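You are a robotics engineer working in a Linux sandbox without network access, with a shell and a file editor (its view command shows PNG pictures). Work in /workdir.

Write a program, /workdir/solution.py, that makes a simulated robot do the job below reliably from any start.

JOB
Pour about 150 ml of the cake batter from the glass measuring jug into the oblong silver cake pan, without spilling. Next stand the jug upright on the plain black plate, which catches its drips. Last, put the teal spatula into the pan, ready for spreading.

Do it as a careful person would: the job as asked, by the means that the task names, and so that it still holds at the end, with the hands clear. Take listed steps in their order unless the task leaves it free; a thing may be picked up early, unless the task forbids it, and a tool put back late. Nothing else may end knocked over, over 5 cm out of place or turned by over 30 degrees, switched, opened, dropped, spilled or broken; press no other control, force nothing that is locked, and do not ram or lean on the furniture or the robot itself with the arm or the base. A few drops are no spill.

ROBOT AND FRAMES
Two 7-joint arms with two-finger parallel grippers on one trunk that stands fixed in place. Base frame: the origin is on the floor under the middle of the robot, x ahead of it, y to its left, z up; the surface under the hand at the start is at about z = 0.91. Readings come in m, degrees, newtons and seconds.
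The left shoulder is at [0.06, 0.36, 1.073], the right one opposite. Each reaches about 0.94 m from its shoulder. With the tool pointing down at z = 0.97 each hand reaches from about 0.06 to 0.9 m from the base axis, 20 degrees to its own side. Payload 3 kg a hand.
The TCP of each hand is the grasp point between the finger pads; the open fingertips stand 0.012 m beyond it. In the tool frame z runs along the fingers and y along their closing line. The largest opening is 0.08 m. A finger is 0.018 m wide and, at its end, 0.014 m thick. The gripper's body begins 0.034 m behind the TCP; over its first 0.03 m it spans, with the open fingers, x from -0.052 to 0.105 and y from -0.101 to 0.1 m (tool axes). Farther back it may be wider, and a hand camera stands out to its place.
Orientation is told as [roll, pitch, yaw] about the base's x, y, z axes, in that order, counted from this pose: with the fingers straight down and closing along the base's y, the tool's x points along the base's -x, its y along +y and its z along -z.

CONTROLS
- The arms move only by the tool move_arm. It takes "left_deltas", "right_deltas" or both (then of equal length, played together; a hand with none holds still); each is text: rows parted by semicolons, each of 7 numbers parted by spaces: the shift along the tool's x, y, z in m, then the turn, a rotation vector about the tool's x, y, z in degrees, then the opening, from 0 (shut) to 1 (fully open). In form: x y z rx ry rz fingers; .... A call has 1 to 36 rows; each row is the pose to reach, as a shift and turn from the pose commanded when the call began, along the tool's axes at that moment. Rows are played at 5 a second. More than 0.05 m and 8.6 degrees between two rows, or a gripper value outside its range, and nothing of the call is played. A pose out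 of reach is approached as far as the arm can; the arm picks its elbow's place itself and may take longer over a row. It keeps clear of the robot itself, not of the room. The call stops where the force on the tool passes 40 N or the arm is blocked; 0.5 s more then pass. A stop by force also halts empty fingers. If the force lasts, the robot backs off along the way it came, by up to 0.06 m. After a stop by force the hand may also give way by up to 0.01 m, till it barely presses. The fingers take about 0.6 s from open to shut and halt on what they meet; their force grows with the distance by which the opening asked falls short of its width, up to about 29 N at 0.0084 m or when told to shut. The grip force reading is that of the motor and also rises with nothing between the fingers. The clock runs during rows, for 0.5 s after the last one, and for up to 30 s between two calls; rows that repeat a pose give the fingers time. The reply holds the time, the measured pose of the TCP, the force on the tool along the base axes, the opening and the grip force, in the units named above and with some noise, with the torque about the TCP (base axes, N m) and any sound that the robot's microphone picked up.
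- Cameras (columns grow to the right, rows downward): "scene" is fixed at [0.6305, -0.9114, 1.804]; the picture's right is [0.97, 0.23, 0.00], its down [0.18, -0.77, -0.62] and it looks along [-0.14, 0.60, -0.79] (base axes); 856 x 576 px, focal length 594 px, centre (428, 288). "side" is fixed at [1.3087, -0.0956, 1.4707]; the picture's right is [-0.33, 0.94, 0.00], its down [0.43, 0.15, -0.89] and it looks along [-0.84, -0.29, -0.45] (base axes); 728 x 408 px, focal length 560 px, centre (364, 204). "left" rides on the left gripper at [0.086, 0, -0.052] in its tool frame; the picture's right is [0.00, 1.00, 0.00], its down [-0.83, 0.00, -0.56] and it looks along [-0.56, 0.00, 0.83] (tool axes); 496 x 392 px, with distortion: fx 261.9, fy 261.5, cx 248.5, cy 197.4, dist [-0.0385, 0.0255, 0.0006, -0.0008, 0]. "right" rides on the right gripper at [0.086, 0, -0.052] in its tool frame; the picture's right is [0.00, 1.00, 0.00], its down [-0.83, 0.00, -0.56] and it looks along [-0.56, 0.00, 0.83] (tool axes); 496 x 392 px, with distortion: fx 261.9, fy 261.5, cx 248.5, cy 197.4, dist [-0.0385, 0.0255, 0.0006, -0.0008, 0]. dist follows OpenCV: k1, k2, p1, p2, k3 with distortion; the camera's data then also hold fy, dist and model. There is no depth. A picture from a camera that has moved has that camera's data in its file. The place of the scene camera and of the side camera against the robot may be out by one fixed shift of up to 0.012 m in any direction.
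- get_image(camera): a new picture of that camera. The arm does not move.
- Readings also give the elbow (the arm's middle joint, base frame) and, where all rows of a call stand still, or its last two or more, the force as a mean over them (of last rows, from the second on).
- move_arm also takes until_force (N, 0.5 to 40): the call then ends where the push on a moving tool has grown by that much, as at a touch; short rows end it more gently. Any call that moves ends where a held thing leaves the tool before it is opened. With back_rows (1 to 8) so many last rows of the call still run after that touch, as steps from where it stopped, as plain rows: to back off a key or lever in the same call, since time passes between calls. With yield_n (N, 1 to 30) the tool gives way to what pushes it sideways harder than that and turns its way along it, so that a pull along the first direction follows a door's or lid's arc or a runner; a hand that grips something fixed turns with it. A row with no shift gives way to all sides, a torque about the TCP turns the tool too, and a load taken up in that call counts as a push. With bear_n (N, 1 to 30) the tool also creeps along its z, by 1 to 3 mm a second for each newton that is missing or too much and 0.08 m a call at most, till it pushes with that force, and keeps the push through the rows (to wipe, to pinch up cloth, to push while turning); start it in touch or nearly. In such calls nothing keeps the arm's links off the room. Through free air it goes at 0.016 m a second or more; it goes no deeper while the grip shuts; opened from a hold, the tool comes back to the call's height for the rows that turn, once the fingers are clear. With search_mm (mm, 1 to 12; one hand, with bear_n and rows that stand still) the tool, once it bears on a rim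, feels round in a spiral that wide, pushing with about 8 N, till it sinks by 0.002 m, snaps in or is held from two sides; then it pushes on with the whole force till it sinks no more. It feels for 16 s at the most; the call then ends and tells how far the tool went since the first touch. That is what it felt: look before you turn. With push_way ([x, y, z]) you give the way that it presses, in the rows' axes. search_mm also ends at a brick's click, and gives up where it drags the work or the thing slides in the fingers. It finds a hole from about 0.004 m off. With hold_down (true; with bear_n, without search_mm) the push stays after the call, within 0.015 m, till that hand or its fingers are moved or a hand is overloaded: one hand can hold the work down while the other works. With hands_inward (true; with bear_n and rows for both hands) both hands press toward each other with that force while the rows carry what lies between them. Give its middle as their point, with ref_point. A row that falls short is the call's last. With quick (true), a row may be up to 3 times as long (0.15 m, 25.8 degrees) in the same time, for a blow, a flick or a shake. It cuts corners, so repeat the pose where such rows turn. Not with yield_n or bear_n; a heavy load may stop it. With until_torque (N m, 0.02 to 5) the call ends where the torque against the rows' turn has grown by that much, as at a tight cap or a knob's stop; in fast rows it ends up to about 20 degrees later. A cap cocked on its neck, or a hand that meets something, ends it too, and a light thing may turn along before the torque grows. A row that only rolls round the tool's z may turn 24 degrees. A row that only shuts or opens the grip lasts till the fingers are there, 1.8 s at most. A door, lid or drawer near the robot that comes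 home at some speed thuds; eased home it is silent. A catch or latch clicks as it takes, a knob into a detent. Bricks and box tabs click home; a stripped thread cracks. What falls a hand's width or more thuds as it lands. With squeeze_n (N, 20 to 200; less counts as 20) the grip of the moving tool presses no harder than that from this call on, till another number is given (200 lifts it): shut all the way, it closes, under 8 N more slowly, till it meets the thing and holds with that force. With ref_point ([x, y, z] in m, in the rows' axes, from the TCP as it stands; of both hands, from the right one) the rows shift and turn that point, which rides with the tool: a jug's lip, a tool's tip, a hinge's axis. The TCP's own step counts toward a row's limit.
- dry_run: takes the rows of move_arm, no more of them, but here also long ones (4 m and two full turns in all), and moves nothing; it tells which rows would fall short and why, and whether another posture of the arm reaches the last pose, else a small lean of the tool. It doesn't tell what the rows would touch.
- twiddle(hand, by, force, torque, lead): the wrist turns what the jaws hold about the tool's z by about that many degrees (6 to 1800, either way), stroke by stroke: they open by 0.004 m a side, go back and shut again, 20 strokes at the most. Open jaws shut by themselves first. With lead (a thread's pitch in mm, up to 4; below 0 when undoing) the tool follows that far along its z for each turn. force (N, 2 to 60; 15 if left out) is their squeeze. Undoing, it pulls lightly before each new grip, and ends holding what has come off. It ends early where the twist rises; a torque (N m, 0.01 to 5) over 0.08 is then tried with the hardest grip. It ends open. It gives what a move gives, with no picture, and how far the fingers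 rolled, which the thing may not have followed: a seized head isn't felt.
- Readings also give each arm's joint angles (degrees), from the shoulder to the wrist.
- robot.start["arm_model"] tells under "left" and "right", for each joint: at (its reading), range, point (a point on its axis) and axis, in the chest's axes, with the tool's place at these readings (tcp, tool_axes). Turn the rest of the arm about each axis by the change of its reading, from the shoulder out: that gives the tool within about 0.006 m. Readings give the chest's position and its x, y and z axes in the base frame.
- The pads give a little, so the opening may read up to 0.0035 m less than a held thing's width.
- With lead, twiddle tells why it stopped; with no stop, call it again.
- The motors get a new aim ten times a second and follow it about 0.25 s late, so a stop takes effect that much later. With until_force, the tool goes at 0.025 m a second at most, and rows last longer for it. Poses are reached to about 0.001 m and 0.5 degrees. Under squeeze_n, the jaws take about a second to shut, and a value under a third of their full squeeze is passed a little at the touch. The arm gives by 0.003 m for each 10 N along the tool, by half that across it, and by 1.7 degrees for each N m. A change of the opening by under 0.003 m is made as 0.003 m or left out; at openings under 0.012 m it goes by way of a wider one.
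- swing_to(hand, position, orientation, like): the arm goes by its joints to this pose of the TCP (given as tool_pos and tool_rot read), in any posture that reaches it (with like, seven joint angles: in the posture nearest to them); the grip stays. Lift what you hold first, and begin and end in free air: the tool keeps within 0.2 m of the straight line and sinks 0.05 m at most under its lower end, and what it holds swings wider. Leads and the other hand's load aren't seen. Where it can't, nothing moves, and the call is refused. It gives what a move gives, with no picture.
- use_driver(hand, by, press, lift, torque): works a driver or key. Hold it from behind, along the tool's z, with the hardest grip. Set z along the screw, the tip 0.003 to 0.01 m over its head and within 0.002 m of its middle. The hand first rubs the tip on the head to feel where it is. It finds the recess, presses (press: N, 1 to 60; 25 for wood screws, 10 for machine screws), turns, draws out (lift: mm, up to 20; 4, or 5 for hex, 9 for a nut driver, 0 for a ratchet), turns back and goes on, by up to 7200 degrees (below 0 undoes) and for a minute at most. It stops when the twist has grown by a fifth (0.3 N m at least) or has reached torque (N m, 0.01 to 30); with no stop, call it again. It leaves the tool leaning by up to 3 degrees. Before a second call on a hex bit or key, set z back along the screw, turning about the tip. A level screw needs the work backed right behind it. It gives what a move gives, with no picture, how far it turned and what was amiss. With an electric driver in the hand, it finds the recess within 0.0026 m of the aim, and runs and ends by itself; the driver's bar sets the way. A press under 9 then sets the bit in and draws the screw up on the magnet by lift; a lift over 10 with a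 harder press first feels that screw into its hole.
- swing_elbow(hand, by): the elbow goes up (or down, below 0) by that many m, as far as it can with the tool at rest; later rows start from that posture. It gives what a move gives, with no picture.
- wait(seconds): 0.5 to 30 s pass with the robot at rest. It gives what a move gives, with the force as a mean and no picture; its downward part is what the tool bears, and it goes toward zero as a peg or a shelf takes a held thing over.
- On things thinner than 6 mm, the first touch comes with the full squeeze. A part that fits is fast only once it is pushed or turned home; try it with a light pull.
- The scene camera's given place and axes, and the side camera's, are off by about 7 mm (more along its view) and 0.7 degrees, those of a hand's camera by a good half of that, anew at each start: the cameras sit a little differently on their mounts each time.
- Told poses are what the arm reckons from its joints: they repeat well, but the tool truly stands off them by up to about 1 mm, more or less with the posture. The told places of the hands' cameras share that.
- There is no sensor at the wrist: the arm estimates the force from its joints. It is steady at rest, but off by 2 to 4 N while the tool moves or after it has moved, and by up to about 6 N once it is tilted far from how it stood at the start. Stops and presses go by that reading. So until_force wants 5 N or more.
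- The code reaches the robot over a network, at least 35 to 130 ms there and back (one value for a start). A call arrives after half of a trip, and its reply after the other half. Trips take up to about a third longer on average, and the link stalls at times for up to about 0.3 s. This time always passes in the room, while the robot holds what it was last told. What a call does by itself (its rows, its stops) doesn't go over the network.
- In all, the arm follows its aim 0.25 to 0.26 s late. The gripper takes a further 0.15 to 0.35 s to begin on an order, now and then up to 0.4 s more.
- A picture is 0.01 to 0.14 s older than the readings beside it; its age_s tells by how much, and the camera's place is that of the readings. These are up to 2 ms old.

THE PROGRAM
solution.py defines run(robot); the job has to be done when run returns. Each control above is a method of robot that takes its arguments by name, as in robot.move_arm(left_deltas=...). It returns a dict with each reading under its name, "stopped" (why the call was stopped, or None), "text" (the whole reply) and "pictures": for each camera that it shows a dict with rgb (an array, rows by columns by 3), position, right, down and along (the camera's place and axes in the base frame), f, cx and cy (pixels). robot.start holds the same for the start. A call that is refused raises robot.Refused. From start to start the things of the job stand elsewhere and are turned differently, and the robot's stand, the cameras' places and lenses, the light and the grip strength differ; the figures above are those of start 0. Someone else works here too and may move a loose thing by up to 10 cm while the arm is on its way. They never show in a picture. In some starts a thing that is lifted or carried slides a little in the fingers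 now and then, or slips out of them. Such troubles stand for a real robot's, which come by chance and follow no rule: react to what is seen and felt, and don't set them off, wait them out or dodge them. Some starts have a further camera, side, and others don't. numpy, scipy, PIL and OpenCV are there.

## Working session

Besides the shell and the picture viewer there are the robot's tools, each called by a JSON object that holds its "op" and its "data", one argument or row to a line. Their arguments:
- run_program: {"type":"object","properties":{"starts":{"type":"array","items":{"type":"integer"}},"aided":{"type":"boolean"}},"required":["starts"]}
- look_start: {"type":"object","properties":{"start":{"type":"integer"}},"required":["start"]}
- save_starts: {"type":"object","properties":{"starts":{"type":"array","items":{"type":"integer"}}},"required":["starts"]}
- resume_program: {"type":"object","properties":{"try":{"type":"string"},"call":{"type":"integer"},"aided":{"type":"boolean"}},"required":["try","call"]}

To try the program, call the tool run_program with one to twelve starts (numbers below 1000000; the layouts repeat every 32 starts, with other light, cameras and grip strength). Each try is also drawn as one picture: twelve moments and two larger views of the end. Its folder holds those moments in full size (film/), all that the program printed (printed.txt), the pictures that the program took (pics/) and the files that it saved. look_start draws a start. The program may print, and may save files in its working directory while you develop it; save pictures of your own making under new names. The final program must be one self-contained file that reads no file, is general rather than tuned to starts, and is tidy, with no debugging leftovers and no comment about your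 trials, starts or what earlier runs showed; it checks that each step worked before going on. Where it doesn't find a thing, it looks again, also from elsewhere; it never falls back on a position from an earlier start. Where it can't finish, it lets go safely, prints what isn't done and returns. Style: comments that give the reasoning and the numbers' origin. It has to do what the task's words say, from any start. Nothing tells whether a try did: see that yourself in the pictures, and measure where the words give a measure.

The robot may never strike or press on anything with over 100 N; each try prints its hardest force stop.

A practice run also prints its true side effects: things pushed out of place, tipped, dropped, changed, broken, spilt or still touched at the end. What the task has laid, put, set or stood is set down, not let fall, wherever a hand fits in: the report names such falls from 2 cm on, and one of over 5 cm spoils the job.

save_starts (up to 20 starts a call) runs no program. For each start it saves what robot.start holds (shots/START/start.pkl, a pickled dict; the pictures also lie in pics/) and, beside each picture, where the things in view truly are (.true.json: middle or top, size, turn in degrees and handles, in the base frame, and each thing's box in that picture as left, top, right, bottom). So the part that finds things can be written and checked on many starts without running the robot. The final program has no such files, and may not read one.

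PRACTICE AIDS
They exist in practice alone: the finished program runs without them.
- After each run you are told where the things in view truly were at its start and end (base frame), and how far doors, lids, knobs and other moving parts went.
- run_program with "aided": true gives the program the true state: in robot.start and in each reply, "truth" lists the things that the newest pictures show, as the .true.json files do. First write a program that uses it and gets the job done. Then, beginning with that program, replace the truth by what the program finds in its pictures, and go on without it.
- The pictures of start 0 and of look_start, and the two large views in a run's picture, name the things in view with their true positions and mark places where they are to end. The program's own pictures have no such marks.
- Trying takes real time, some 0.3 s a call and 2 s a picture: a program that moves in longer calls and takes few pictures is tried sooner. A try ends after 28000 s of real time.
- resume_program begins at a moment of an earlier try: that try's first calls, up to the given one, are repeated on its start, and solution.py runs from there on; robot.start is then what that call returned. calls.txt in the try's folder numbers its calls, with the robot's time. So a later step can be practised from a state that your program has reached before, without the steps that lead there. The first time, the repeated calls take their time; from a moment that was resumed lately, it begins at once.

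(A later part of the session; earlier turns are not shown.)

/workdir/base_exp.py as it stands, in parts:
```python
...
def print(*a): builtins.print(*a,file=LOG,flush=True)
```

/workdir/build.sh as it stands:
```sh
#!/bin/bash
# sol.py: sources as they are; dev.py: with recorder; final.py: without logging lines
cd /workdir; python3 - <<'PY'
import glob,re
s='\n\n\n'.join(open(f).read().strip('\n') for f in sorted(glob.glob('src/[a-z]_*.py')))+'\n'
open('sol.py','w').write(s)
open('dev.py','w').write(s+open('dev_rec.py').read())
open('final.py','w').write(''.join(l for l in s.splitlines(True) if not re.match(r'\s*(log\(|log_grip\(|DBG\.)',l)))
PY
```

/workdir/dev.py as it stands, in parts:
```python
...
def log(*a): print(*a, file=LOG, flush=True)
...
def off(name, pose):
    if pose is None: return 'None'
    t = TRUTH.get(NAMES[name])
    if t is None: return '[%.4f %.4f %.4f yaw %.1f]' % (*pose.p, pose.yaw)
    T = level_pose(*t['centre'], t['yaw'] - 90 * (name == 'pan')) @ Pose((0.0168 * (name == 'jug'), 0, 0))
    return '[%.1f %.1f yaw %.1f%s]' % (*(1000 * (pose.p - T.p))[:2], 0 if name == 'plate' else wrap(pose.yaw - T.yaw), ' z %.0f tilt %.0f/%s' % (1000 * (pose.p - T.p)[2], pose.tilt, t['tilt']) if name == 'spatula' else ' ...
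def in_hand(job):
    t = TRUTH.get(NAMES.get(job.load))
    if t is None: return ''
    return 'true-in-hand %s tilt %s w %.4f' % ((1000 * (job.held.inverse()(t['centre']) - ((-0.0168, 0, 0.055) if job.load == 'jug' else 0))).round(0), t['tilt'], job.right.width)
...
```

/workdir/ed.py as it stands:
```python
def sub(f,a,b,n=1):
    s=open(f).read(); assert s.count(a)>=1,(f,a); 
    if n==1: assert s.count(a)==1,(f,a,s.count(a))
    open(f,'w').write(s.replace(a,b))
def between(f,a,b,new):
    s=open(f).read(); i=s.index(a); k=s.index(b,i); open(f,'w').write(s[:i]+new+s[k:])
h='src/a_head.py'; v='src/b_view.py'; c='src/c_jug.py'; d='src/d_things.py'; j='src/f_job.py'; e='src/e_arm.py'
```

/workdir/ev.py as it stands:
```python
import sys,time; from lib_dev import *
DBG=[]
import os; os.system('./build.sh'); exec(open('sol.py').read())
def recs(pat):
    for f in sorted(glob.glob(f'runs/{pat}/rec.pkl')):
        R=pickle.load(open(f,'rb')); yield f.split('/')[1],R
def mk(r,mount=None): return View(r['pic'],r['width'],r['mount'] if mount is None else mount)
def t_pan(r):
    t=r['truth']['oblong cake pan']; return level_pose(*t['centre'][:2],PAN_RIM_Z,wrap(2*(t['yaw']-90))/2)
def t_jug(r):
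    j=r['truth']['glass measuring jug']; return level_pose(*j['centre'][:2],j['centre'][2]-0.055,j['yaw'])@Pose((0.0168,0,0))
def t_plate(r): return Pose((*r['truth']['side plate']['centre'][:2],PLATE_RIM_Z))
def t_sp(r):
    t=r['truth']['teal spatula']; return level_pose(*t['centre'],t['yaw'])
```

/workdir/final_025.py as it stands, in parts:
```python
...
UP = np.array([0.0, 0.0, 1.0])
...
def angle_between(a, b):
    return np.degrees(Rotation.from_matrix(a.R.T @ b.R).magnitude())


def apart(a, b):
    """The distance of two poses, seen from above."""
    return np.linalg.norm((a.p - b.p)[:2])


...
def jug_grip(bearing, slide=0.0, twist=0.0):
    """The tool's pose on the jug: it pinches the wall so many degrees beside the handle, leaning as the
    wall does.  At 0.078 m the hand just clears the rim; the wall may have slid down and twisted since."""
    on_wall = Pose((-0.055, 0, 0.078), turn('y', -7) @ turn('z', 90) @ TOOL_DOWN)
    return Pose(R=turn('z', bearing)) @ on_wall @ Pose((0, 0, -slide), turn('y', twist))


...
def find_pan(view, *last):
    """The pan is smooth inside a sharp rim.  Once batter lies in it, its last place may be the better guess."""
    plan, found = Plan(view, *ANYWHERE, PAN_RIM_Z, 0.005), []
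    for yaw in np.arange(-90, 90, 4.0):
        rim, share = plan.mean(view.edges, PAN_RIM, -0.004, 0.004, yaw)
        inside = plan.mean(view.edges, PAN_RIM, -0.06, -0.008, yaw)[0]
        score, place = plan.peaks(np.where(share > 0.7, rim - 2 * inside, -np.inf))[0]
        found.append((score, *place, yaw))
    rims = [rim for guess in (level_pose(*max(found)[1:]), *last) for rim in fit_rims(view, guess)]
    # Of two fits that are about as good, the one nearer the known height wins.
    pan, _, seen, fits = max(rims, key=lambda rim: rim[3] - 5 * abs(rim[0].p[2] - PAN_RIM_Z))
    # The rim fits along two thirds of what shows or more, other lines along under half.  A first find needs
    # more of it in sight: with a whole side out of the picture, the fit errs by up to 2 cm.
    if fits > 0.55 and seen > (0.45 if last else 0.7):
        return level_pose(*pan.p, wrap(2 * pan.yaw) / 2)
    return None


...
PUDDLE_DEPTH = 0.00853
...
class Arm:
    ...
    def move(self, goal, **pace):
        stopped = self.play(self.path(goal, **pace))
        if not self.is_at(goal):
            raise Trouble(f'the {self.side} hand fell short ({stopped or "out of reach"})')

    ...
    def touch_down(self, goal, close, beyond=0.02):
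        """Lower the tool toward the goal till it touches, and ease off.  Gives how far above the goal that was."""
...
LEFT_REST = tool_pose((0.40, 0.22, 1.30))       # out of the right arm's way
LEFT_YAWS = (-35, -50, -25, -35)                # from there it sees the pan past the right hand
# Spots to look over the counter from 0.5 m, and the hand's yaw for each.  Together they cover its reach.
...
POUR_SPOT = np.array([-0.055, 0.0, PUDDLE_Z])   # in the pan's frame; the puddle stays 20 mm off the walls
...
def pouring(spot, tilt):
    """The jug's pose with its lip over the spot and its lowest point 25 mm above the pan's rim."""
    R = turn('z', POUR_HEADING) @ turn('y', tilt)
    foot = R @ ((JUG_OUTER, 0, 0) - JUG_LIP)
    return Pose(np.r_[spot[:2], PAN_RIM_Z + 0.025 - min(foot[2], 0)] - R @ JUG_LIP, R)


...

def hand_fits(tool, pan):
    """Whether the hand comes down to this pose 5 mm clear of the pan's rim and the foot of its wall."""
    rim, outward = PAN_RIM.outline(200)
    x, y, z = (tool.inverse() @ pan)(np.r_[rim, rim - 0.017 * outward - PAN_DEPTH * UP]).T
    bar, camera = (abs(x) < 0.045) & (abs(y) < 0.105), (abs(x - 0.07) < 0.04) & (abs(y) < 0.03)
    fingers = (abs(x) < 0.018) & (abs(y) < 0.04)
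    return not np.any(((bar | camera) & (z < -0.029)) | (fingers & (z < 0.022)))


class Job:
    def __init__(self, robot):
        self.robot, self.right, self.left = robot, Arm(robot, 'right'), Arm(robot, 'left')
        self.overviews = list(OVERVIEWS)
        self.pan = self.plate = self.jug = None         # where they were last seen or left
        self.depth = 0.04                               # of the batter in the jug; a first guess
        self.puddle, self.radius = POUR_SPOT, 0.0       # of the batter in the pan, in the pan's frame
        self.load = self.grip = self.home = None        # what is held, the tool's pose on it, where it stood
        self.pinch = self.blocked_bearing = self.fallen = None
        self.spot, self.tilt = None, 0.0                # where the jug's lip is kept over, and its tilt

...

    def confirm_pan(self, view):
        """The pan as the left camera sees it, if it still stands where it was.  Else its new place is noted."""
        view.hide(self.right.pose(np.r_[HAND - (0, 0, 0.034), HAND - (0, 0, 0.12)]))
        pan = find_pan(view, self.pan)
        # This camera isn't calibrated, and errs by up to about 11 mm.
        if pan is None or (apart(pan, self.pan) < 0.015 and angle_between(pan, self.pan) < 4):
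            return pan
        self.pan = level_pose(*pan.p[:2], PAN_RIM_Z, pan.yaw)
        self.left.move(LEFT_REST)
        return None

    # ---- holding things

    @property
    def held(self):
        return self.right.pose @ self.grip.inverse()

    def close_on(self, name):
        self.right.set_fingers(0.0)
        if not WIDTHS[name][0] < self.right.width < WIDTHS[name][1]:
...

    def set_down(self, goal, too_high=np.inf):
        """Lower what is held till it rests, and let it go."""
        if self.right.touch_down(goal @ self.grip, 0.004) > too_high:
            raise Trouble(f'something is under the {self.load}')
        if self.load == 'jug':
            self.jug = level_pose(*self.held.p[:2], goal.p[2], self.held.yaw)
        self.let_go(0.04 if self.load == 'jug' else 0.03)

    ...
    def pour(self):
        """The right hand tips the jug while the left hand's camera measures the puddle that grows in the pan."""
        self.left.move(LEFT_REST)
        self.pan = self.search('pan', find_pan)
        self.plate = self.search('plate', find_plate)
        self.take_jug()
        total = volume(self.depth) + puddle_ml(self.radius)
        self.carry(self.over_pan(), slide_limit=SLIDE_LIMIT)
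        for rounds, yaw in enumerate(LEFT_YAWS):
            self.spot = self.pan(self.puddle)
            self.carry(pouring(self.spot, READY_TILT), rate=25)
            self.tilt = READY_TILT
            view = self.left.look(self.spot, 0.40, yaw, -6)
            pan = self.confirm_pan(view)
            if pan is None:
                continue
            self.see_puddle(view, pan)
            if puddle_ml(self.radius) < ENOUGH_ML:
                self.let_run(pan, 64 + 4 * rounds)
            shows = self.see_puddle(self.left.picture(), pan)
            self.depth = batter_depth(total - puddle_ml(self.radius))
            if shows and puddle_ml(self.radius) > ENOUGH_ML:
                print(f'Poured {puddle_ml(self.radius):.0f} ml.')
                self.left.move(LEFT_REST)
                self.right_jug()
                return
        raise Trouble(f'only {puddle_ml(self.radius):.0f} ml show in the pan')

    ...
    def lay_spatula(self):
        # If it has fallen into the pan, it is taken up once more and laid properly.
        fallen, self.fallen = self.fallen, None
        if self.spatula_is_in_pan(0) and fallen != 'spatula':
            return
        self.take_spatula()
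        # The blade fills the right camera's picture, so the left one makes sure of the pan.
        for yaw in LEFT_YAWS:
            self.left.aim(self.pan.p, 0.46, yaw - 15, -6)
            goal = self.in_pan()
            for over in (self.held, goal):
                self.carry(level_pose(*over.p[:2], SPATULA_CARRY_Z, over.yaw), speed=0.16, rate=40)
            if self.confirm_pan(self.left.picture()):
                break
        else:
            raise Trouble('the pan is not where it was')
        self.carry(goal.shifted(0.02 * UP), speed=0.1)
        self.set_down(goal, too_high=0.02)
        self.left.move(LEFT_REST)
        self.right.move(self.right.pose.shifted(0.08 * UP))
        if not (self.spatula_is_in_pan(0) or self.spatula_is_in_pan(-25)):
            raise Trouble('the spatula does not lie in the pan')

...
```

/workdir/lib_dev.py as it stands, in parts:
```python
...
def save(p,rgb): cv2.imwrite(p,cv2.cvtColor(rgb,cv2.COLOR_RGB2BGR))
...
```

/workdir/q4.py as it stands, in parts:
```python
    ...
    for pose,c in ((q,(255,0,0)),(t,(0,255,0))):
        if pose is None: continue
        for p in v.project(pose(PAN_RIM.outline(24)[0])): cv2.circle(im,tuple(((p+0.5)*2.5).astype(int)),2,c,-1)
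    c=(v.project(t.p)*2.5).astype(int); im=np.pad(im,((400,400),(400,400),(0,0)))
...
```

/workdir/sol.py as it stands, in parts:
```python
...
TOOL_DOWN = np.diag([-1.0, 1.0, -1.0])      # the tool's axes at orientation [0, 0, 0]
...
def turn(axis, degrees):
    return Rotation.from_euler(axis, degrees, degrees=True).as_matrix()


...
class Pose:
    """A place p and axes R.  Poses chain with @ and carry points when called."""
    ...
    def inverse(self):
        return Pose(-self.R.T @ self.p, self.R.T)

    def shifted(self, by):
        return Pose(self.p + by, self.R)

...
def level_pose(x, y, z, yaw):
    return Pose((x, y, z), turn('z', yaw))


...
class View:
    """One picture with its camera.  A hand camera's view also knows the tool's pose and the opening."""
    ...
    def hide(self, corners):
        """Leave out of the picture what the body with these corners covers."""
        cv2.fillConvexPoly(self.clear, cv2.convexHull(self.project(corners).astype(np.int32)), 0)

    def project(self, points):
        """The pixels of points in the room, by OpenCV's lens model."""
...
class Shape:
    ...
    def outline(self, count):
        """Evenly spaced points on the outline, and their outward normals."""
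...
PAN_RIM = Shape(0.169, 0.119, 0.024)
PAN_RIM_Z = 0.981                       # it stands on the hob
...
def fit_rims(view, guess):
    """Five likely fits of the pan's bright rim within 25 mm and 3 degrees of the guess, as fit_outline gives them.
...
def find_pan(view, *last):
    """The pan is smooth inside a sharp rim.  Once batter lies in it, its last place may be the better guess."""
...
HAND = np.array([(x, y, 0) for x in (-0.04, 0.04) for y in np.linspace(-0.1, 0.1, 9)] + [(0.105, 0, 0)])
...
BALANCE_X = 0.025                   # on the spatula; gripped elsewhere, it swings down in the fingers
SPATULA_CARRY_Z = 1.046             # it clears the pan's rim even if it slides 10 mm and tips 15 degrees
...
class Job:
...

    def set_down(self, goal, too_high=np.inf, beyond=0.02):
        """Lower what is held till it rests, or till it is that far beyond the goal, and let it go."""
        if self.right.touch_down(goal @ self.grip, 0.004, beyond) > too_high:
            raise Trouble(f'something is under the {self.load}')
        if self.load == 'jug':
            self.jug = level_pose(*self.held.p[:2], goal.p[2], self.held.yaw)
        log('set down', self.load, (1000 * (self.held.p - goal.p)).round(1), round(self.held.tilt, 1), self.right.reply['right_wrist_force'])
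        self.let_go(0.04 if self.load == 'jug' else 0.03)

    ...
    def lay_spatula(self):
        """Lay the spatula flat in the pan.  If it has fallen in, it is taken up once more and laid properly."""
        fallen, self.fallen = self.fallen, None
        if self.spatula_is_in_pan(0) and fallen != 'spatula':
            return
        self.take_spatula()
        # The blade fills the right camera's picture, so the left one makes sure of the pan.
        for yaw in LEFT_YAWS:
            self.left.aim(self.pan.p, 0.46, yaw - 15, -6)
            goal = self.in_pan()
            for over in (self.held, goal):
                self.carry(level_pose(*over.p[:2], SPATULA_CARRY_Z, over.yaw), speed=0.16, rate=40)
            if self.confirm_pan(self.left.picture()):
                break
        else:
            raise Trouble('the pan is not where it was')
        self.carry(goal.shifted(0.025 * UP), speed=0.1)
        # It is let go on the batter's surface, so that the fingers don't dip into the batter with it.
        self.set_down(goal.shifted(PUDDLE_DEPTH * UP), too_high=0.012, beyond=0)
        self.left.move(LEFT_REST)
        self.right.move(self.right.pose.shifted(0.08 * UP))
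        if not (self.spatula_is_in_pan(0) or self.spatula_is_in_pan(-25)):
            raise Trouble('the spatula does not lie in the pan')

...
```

```bash
cd /workdir && cat runs/031_start24/pics/154_left.json; ls runs/031_start24/pics | grep left.png | tr '\n' ' '; cat > q18.py <<'EOF'
from ev import *
import json
from PIL import Image, ImageDraw
def load(run,name,opening=0.08):
    d=json.load(open(f'runs/{run}/pics/{name}.json')); d['rgb']=np.array(Image.open(f'runs/{run}/pics/{name}.png').convert('RGB')); return View(d,opening)
if __name__=='__main__':
  ims=[]
  for run,P,names in (('031_start24',level_pose(0.615,-0.132,PAN_RIM_Z,3),('154_left','160_left')),('031_start21',level_pose(0.665,-0.082,PAN_RIM_Z,3),('147_left',))):
    for n in names:
        v=load(run,n); pan=find_pan(v,P); print(run,n,v.pose.p,pan and ((1000*(pan.p-P.p)).round(1),round(pan.yaw-3,1)),DBG[-1])
        im=Image.fromarray(v.rgb.astype(np.uint8)).resize((744,588),Image.LANCZOS); dr=ImageDraw.Draw(im)
        for pose,col in ((P,'red'),(pan,'lime')):
            for q in (v.project(pose(PAN_RIM.outline(60)[0]))+0.5)*1.5: dr.ellipse([q[0]-1,q[1]-1,q[0]+1,q[1]+1],fill=col)
        ims.append(np.array(im))
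  ims.append(np.array(Image.open('runs/031_start21/pics/158_right.png').convert('RGB').resize((744,588),Image.LANCZOS)))
  Image.fromarray(np.vstack([np.hstack(ims[:2]),np.hstack(ims[2:])])).save('pics/v.png')
EOF
python3 q18.py; ls runs/031_start21/film
```

```text
000_left.png 060_left.png 062_left.png 064_left.png 067_left.png 069_left.png 071_left.png 073_left.png 075_left.png 078_left.png 080_left.png 082_left.png 084_left.png 086_left.png 089_left.png 091_left.png 093_left.png 095_left.png 097_left.png 100_left.png 102_left.png 104_left.png 106_left.png 108_left.png 111_left.png 113_left.png 115_left.png 117_left.png 119_left.png 123_left.png 177_left.png 184_left.png 00_0s.png
01_13s.png
02_28s.png
03_46s.png
04_61s.png
05_72s.png
06_82s.png
07_98s.png
08_111s.png
09_135s.png
10_154s.png
11_166s.pngcat: runs/031_start24/pics/154_left.json: No such file or directory
Traceback (most recent call last):
  File "/workdir/q18.py", line 10, in <module>
    v=load(run,n); pan=find_pan(v,P); print(run,n,v.pose.p,pan and ((1000*(pan.p-P.p)).round(1),round(pan.yaw-3,1)),DBG[-1])
  File "/workdir/q18.py", line 5, in load
    d=json.load(open(f'runs/{run}/pics/{name}.json')); d['rgb']=np.array(Image.open(f'runs/{run}/pics/{name}.png').convert('RGB')); return View(d,opening)
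                ~~~~^^^^^^^^^^^^^^^^^^^^^^^^^^^^^^^^
FileNotFoundError: [Errno 2] No such file or directory: 'runs/031_start24/pics/154_left.json'
```

View /workdir/pics/v.png

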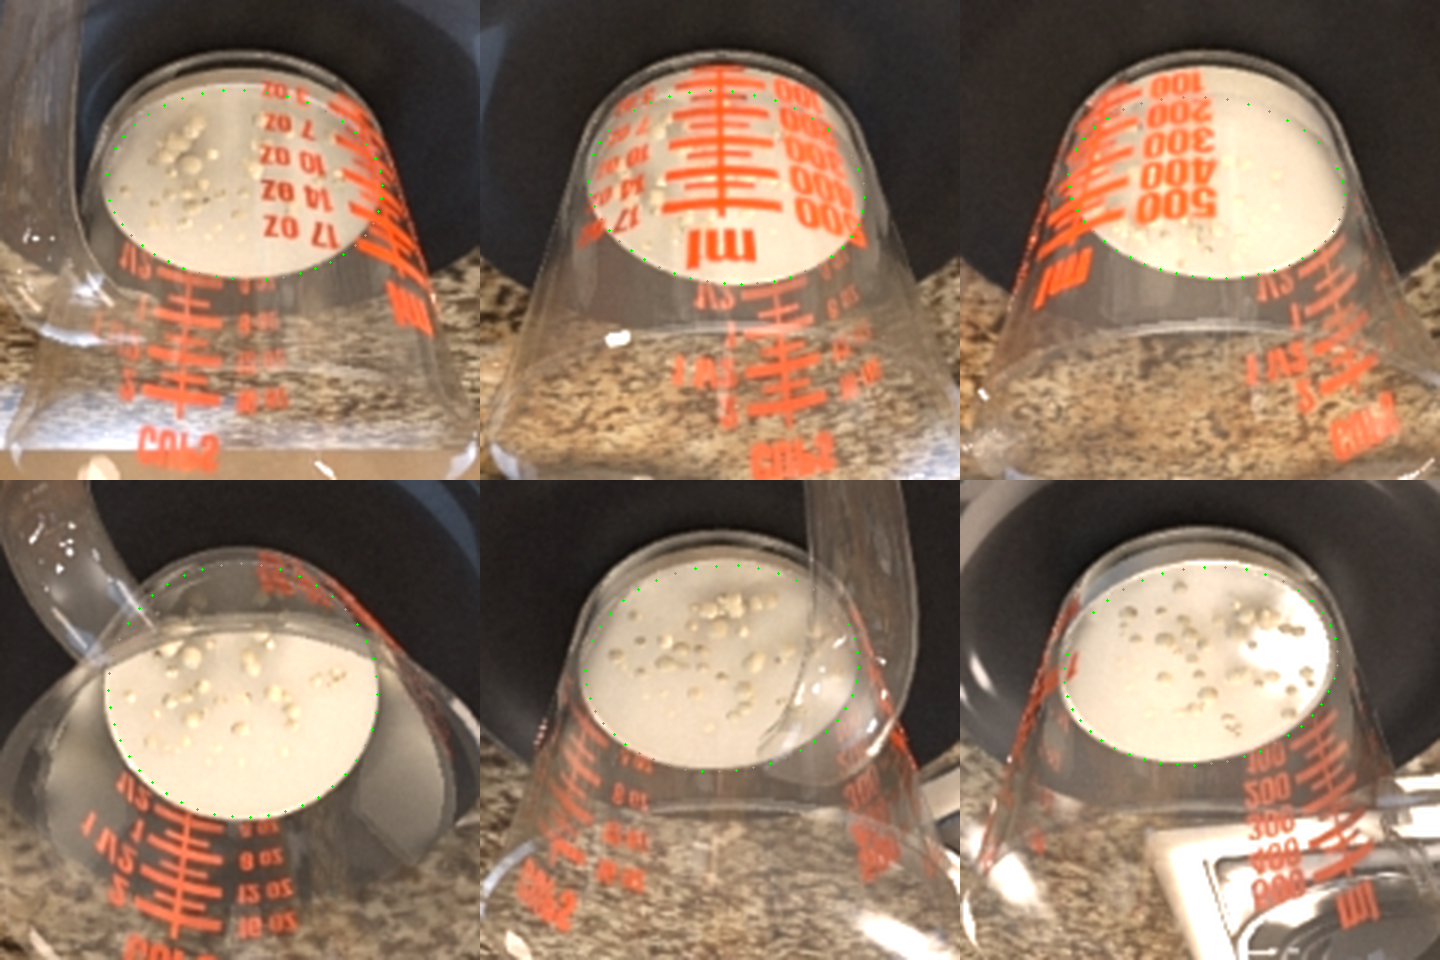

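```bash
cd /workdir && ls runs/031_start21/pics | grep png | tail -8 | tr '\n' ' '; L=$(ls runs/031_start21/pics | grep left.png | tail -1 | sed s/.png//); Rr=$(ls runs/031_start21/pics | grep right.png | tail -1); sed -i "s/154_left/177_left/; s/160_left/184_left/; s/147_left/$L/; s/158_right.png/$Rr/" q18.py; cat runs/031_start24/pics/177_left.json | tr -d ' \n'; echo; python3 q18.py
```

```text
140_right.png 144_right.png 148_right.png 151_right.png 154_right.png 158_right.png 168_left.png 181_right.png {"position":[0.4222,0.0982,1.3322],"right":[0.7677,0.6408,0.0041],"down":[0.4878,-0.5885,0.6447],"along":[0.4155,-0.4929,-0.7644],"f":261.9,"cx":248.5,"cy":197.4,"fy":261.5,"dist":[-0.0385,0.0255,0.0006,-0.0008,0],"model":"radial","age_s":0.015}
031_start24 177_left [0.4222 0.0982 1.3322] None (np.float64(1.0), np.float64(0.53))Traceback (most recent call last):
  File "/workdir/q18.py", line 13, in <module>
    for q in (v.project(pose(PAN_RIM.outline(60)[0]))+0.5)*1.5: dr.ellipse([q[0]-1,q[1]-1,q[0]+1,q[1]+1],fill=col)
                        ~~~~^^^^^^^^^^^^^^^^^^^^^^^^
TypeError: 'NoneType' object is not callable
```

View /workdir/pics/v.png

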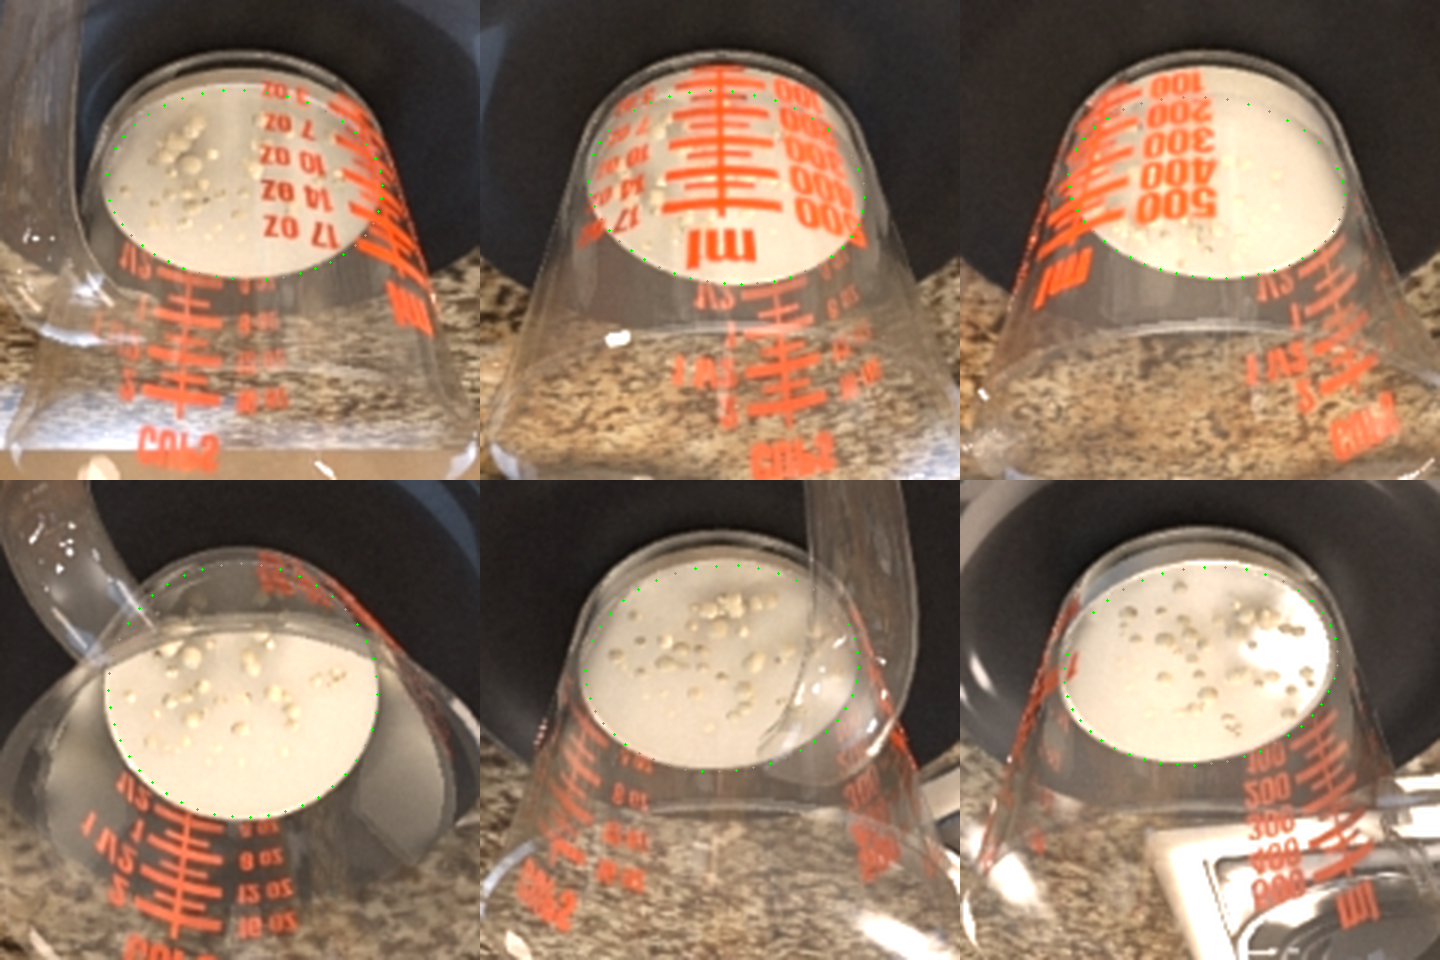

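```bash
cd /workdir && python3 - <<'EOF'
s=open('q18.py').read()
s=s.replace("v=load(run,n); pan","v=load(run,n); hide(v,P,-1 if '24' in run else 1); pan")
s=s.replace("if __name__","""def hide(v,P,side):
    grip=Pose((BALANCE_X,0,0.007),turn('z',180)@TOOL_DOWN); pose=level_pose(0,0,0,180+side*23); g=P@pose.shifted((0.003,-pose(grip.p)[1],0))
    T=level_pose(*g.p[:2],SPATULA_CARRY_Z,g.yaw)@grip; v.hide(T(np.r_[HAND-(0,0,0.034),HAND-(0,0,0.12)]))
if __name__""")
s=s.replace("            for q in (v.project(pose","            if pose is None: continue\n            for q in (v.project(pose")
open('q18.py','w').write(s)
EOF
rm pics/v.png; python3 q18.py
```

```text
031_start24 177_left [0.4222 0.0982 1.3322] (array([13.8, -1.2, -9.7]), np.float64(-0.1)) (np.float64(0.67), np.float64(0.8))
031_start24 184_left [0.5029 0.1367 1.333 ] (array([ 0.1,  0.6, -3.7]), np.float64(0.1)) (np.float64(0.68), np.float64(0.74))
031_start21 168_left [0.4756 0.1461 1.3309] (array([-2. ,  4.5,  1. ]), np.float64(-0.0)) (np.float64(0.72), np.float64(0.8))
```

View /workdir/pics/v.png

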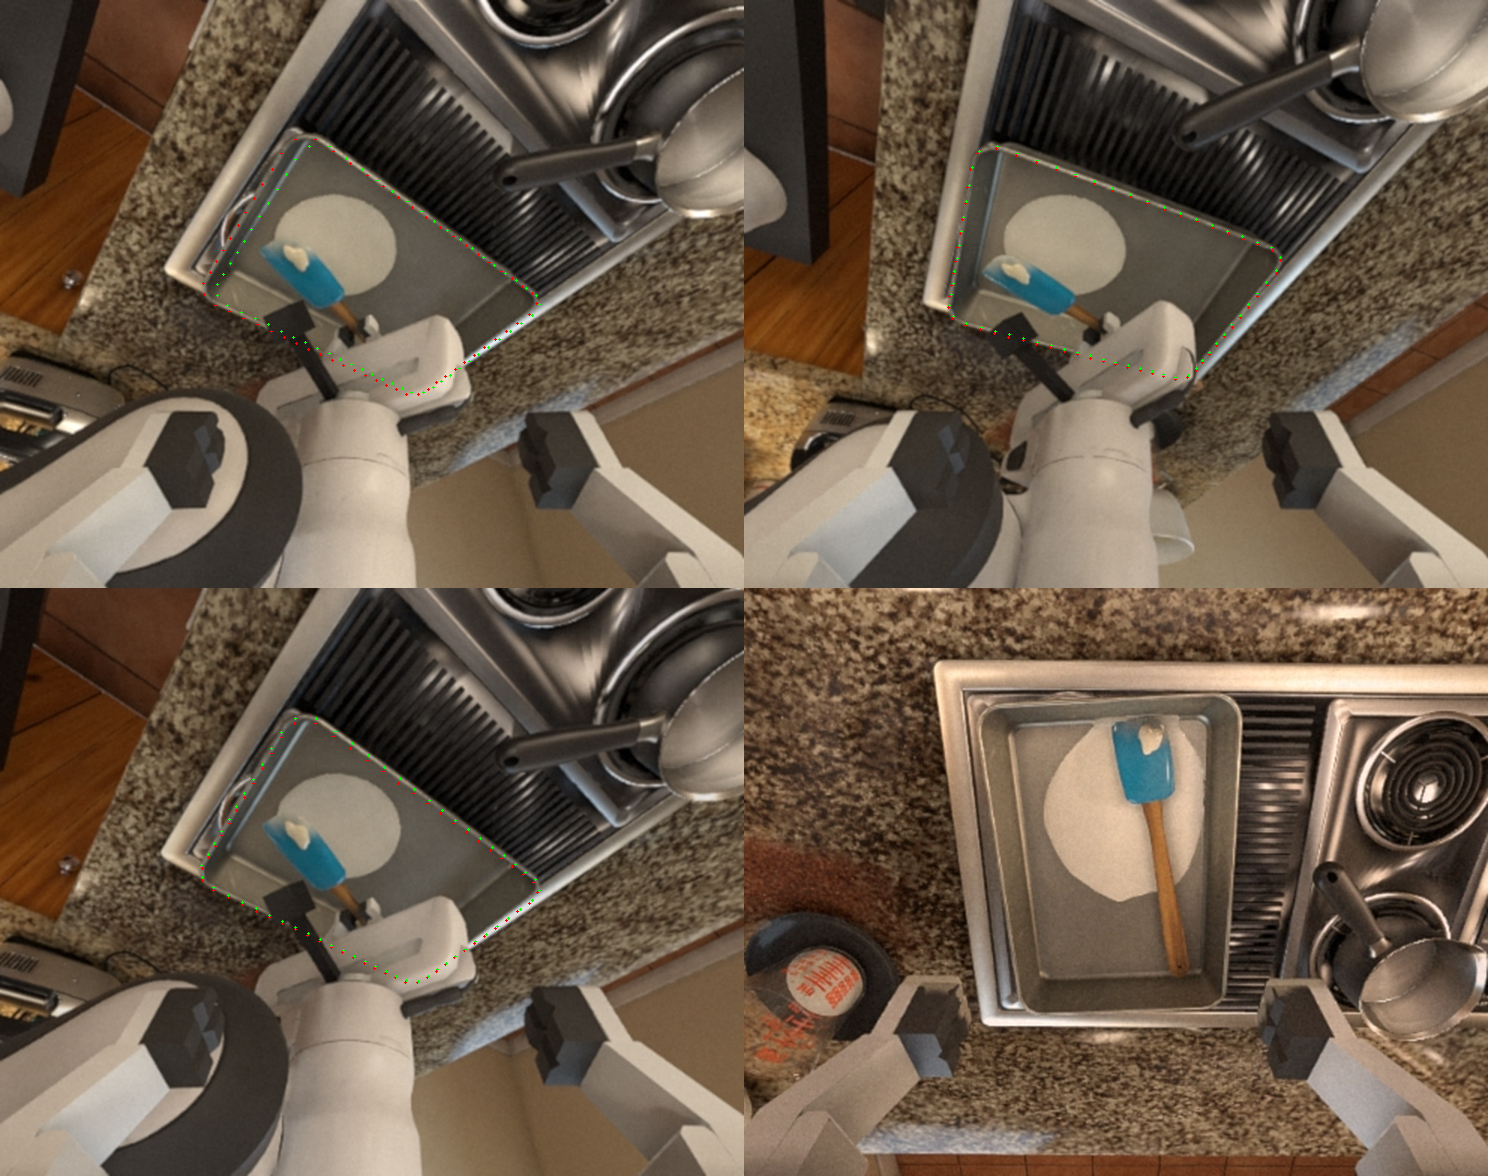

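```bash
cd /workdir && cat > q19.py <<'EOF'
from ev import *
for name,R in recs('02[0-6]*'):
    r=R[-1]
    if 'spatula_is_in_pan' not in r['tag'] or 'teal spatula' not in r['fresh']: continue
    s=t_pan(r).inverse()@t_sp(r); print(name,(1000*s.p).round(),round(abs(s.yaw)-157,1),r['truth']['teal spatula']['tilt'])
from q18 import load,hide
P=level_pose(0.615,-0.132,PAN_RIM_Z,3); v=load('031_start24','177_left'); hide(v,P,-1)
for pan,_,seen,fits in fit_rims(v,P): print((1000*(pan.p-P.p)).round(1),round(pan.yaw,1),round(seen,2),round(fits,2))
EOF
python3 q19.py; cat q11.py
```

```text
from ev import *
for name,R in recs('02[2-4]*'):
    out=[]; L=[r for r in R if r['side']=='left' and 'let_run' not in r['tag']]
    for r in L[:5]:
        k=[i for i,q in enumerate(R) if q is r][0]
        t=t_pan(r); v=mk(r)
        if name.startswith('024'):
            s=t_sp(r); hand=level_pose(*s.p,s.yaw)@Pose((0.025,0,0.007),turn('z',180)@TOOL_DOWN)
        else:
            g=[q for q in R[:k] if 'grip' in q][-1]['grip']; hand=pouring(t(POUR_SPOT),35)@jug_grip(g[0])
        v.hide(hand(np.r_[HAND - (0, 0, 0.034), HAND - (0, 0, 0.12)]))
        p=find_pan(v,t); out.append('%s%s'%('None' if p is None else '%.0f'%(1000*apart(p,t)),'(%.2f %.2f)'%DBG[-1]))
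    print(name,*out)Traceback (most recent call last):
  File "/workdir/q19.py", line 3, in <module>
    r=R[-1]
      ~^^^^
IndexError: list index out of range
```

```bash
cd /workdir && sed -i 's/    r=R\[-1\]/    if not R: continue\n    r=R[-1]/' q19.py && python3 q19.py
```

```text
022_start18 [  6.  -9. -48.] 0.0 1
022_start5 [  4.  -8. -48.] 0.0 1
023_start46 [  5.  -9. -48.] 0.0 1
023_start47 [  4.  11. -48.] 0.0 1
023_start48 [  4.  -9. -48.] 1.0 1
023_start49 [  3. -13. -48.] -2.0 177
023_start51 [  5.  -9. -48.] 0.0 1
024_start0 [-18. -20. -48.] -8.0 177
024_start5 [ -7. -23. -48.] -7.0 177
025_start34 [ -0.  10. -48.] 0.0 4
025_start36 [  3.  -8. -48.] 1.0 1
025_start39 [  1. -15. -48.] -6.0 1
025_start40 [  4.  -8. -48.] 0.0 1
025_start41 [ -1.   1. -48.] 10.0 1
025_start43 [  4.  -9. -48.] 0.0 1
025_start44 [  6.  -9. -48.] 1.0 1
025_start49 [  6.  -8. -48.] 0.0 1
026_start33 [  4.  10. -48.] -1.0 1
026_start35 [ -6. -15. -48.] -4.0 1
026_start38 [  0.   2. -48.] 8.0 1
026_start42 [ -3.  -3. -48.] 1.0 1
026_start45 [  1.  -6. -48.] 0.0 1
[-0.2  2.2  2.4] 2.8 0.67 0.74
[13.8 -1.2 -9.7] 2.9 0.67 0.8
[-0.2  2.2  2.4] 2.8 0.67 0.74
[-0.2  2.2  2.4] 2.8 0.67 0.74
[-0.2  2.2  2.4] 2.8 0.67 0.74
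```

```bash
cd /workdir && grep -n "set_down(goal\|def set_down\|touch_down(" final_025.py; cat > fix1.py <<'EOF'
from ed import *
sub(d,'''    # Of two fits that are about as good, the one nearer the known height wins.
    pan, _, seen, fits = max(rims, key=lambda rim: rim[3] - 5 * abs(rim[0].p[2] - PAN_RIM_Z))
''','''
    def merit(rim):
        # Of two fits that are about as good, the one nearer the known height and the last place wins.
        return rim[3] - 5 * (abs(rim[0].p[2] - PAN_RIM_Z) + sum(min(apart(rim[0], pan), 0.02) for pan in last))

    pan, _, seen, fits = max(rims, key=merit)
''')
between(j,'''    def confirm_pan''','''    # ---- holding things''','''    def confirm_pan(self, view):
        """The pan as the left camera sees it, if it still stands where it was.  One view may take the
        floor's edge for the rim, so a new place is noted only when two views in a row agree on it."""
        view.hide(self.right.pose(np.r_[HAND - (0, 0, 0.034), HAND - (0, 0, 0.12)]))
        pan, before = find_pan(view, self.pan), self.pan_seen
        log('left', self.left.pose.p, off('pan', pan), DBG[-1], in_hand(self))
        self.pan_seen = pan
        if pan is None or same_place(pan, self.pan):
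            return pan
        if before is not None and same_place(pan, before):
            self.pan = level_pose(*pan.p[:2], PAN_RIM_Z, pan.yaw)
            self.left.move(LEFT_REST)
        return None

''')
sub(j,'''def hand_fits(tool, pan):''','''def same_place(a, b):
    """Whether two poses agree as well as the left camera can tell from 0.4 m; it isn't calibrated."""
    return apart(a, b) < 0.015 and angle_between(a, b) < 4


def hand_fits(tool, pan):''')
sub(j,'''        self.depth = 0.04                               #''','''        self.pan_seen = None                            # the pan in the left camera's last view of it
        self.depth = 0.04                               #''')
sub(j,'LEFT_YAWS = (-35, -50, -25, -35)                #','LEFT_YAWS = (-35, -50, -25, -35, -50)           #')
sub(j,'64 + 4 * rounds','64 + 3 * rounds')
sub(j,'''        # It is let go on the batter's surface, so that the fingers don't dip into the batter with it.
        self.set_down(goal.shifted(PUDDLE_DEPTH * UP), too_high=0.012, beyond=0)
''','''        self.set_down(goal, too_high=0.02)
''')
sub(j,'''    def set_down(self, goal, too_high=np.inf, beyond=0.02):
        """Lower what is held till it rests, or till it is that far beyond the goal, and let it go."""
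        if self.right.touch_down(goal @ self.grip, 0.004, beyond) > too_high:''','''    def set_down(self, goal, too_high=np.inf):
        """Lower what is held till it rests, and let it go, unless it has met something that far above the goal."""
        if self.right.touch_down(goal @ self.grip, 0.004) > too_high:''')
EOF
python3 fix1.py; cat > q20.py <<'EOF'
from ev import *
from q18 import load
import q18, json, glob, os
from multiprocessing import Pool
def cases():
    for name,R in recs('02[2-6]*'):
        for k,r in enumerate(R):
            if r['side']!='left' or 'let_run' in r['tag']: continue
            t=t_pan(r)
            if 'lay_spatula' in r['tag']:
                s=t_sp(r); hand=level_pose(*s.p,s.yaw)@Pose((0.025,0,0.007),turn('z',180)@TOOL_DOWN)
            elif k and R[k-1]['side']=='left': continue
            else:
                g=[q for q in R[:k] if 'grip' in q][-1]['grip']; hand=pouring(t(POUR_SPOT),35)@jug_grip(g[0])
            yield name,r,t,hand
def one(c):
    name,r,t,hand=c; v=mk(r); v.hide(hand(np.r_[HAND-(0,0,0.034),HAND-(0,0,0.12)])); out=[]
    rng=np.random.default_rng(int(r['time']*10))
    for dist in (0.002,0.025,0.04,0.09):
        a=rng.uniform(0,6.28); p=find_pan(v,t.shifted(dist*np.array([np.cos(a),np.sin(a),0])))
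        out.append('None' if p is None else '%.0f(%.2f)'%(1000*apart(p,t),DBG[-1][1]))
    return name,r['tag'].split('/')[0],out
if __name__=='__main__':
    cv2.setNumThreads(1)
    with Pool(os.cpu_count()) as P:
        for o in P.imap(one,list(cases())): print(*o,flush=True)
    Pn=level_pose(0.615,-0.132,PAN_RIM_Z,3); v=load('031_start24','177_left'); q18.hide(v,Pn,-1); print((1000*(find_pan(v,Pn).p-Pn.p)).round(1))
EOF
nproc; timeout 550 python3 q20.py
```

```text
823:    def touch_down(self, goal, close, beyond=0.02):
973:    def set_down(self, goal, too_high=np.inf):
975:        if self.right.touch_down(goal @ self.grip, 0.004) > too_high:
1153:        self.set_down(goal, too_high=0.008)
1195:        self.right.touch_down(tool, 0.002, beyond=0.006)
1242:        self.set_down(goal, too_high=0.02)
2
022_start18 pour ['7(0.86)', '7(0.86)', '7(0.86)', '7(0.86)']
022_start5 pour ['4(0.73)', '4(0.73)', '4(0.73)', '4(0.73)']
023_start46 pour ['5(0.81)', '5(0.81)', '5(0.81)', '5(0.81)']
023_start47 pour ['7(0.86)', '7(0.86)', '7(0.86)', '7(0.86)']
023_start48 pour ['6(0.80)', '6(0.80)', '6(0.80)', '6(0.80)']
023_start49 pour ['6(0.81)', '6(0.81)', '6(0.81)', '6(0.81)']
023_start51 pour ['3(0.83)', '3(0.83)', '3(0.83)', '3(0.83)']
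024_start0 lay_spatula ['1(0.73)', '1(0.73)', '56(0.61)', 'None']
024_start0 lay_spatula ['0(0.77)', '0(0.77)', '0(0.77)', '0(0.77)']
024_start0 lay_spatula ['2(0.82)', '2(0.84)', '35(0.58)', 'None']
024_start0 lay_spatula ['2(0.73)', '1(0.72)', 'None', 'None']
024_start0 lay_spatula ['0(0.74)', '0(0.75)', '0(0.74)', '0(0.74)']
024_start0 lay_spatula ['2(0.82)', '2(0.82)', '60(0.59)', 'None']
024_start0 lay_spatula ['2(0.73)', '2(0.74)', '9(0.64)', 'None']
024_start0 lay_spatula ['0(0.70)', '0(0.70)', '0(0.70)', '0(0.70)']
024_start5 lay_spatula ['1(0.79)', '1(0.79)', '5(0.68)', '104(0.62)']
024_start5 lay_spatula ['2(0.78)', '2(0.78)', '17(0.62)', '78(0.58)']
024_start5 lay_spatula ['2(0.79)', '2(0.79)', 'None', '104(0.60)']
025_start34 pour ['7(0.84)', '7(0.84)', '7(0.84)', '7(0.84)']
025_start34 lay_spatula ['4(0.79)', '4(0.79)', '4(0.79)', '4(0.79)']
025_start36 pour ['5(0.78)', '28(0.56)', '5(0.78)', 'None']
025_start36 lay_spatula ['8(0.79)', '8(0.79)', '31(0.62)', 'None']
025_start39 pour ['6(0.79)', '6(0.79)', '6(0.79)', '6(0.79)']
025_start39 lay_spatula ['5(0.76)', '19(0.81)', '5(0.76)', 'None']
025_start40 pour ['5(0.79)', '5(0.79)', '5(0.79)', '5(0.79)']
025_start40 lay_spatula ['1(0.75)', '14(0.81)', 'None', 'None']
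025_start41 pour ['7(0.79)', '7(0.79)', '7(0.79)', '7(0.79)']
025_start41 lay_spatula ['3(0.78)', '3(0.78)', 'None', 'None']
025_start43 pour ['3(0.80)', '3(0.80)', '3(0.80)', '3(0.80)']
025_start43 lay_spatula ['3(0.79)', '3(0.79)', '30(0.59)', 'None']
025_start44 pour ['6(0.81)', '6(0.81)', '6(0.81)', '6(0.81)']
025_start44 lay_spatula ['5(0.79)', '18(0.84)', '25(0.60)', 'None']
025_start49 pour ['6(0.81)', '6(0.81)', '6(0.81)', '6(0.81)']
025_start49 lay_spatula ['8(0.79)', '3(0.73)', '32(0.66)', 'None']
026_start33 pour ['3(0.86)', '3(0.86)', '3(0.86)', '3(0.86)']
026_start33 lay_spatula ['5(0.83)', '5(0.83)', '5(0.83)', '5(0.83)']
026_start35 pour ['10(0.82)', '10(0.82)', '10(0.82)', '10(0.82)']
026_start35 lay_spatula ['7(0.76)', '7(0.76)', '17(0.76)', 'None']
026_start38 pour ['3(0.79)', '3(0.79)', '3(0.78)', '3(0.78)']
026_start38 lay_spatula ['6(0.75)', '6(0.75)', '15(0.68)', '15(0.68)']
026_start42 pour ['7(0.86)', '7(0.85)', '7(0.85)', '7(0.85)']
026_start42 lay_spatula ['3(0.78)', '3(0.78)', '45(0.58)', '104(0.58)']
026_start45 pour ['5(0.87)', '5(0.87)', '5(0.87)', '5(0.87)']
026_start45 lay_spatula ['5(0.82)', '5(0.82)', '11(0.75)', 'None']
[-0.2  2.2  2.4]
```

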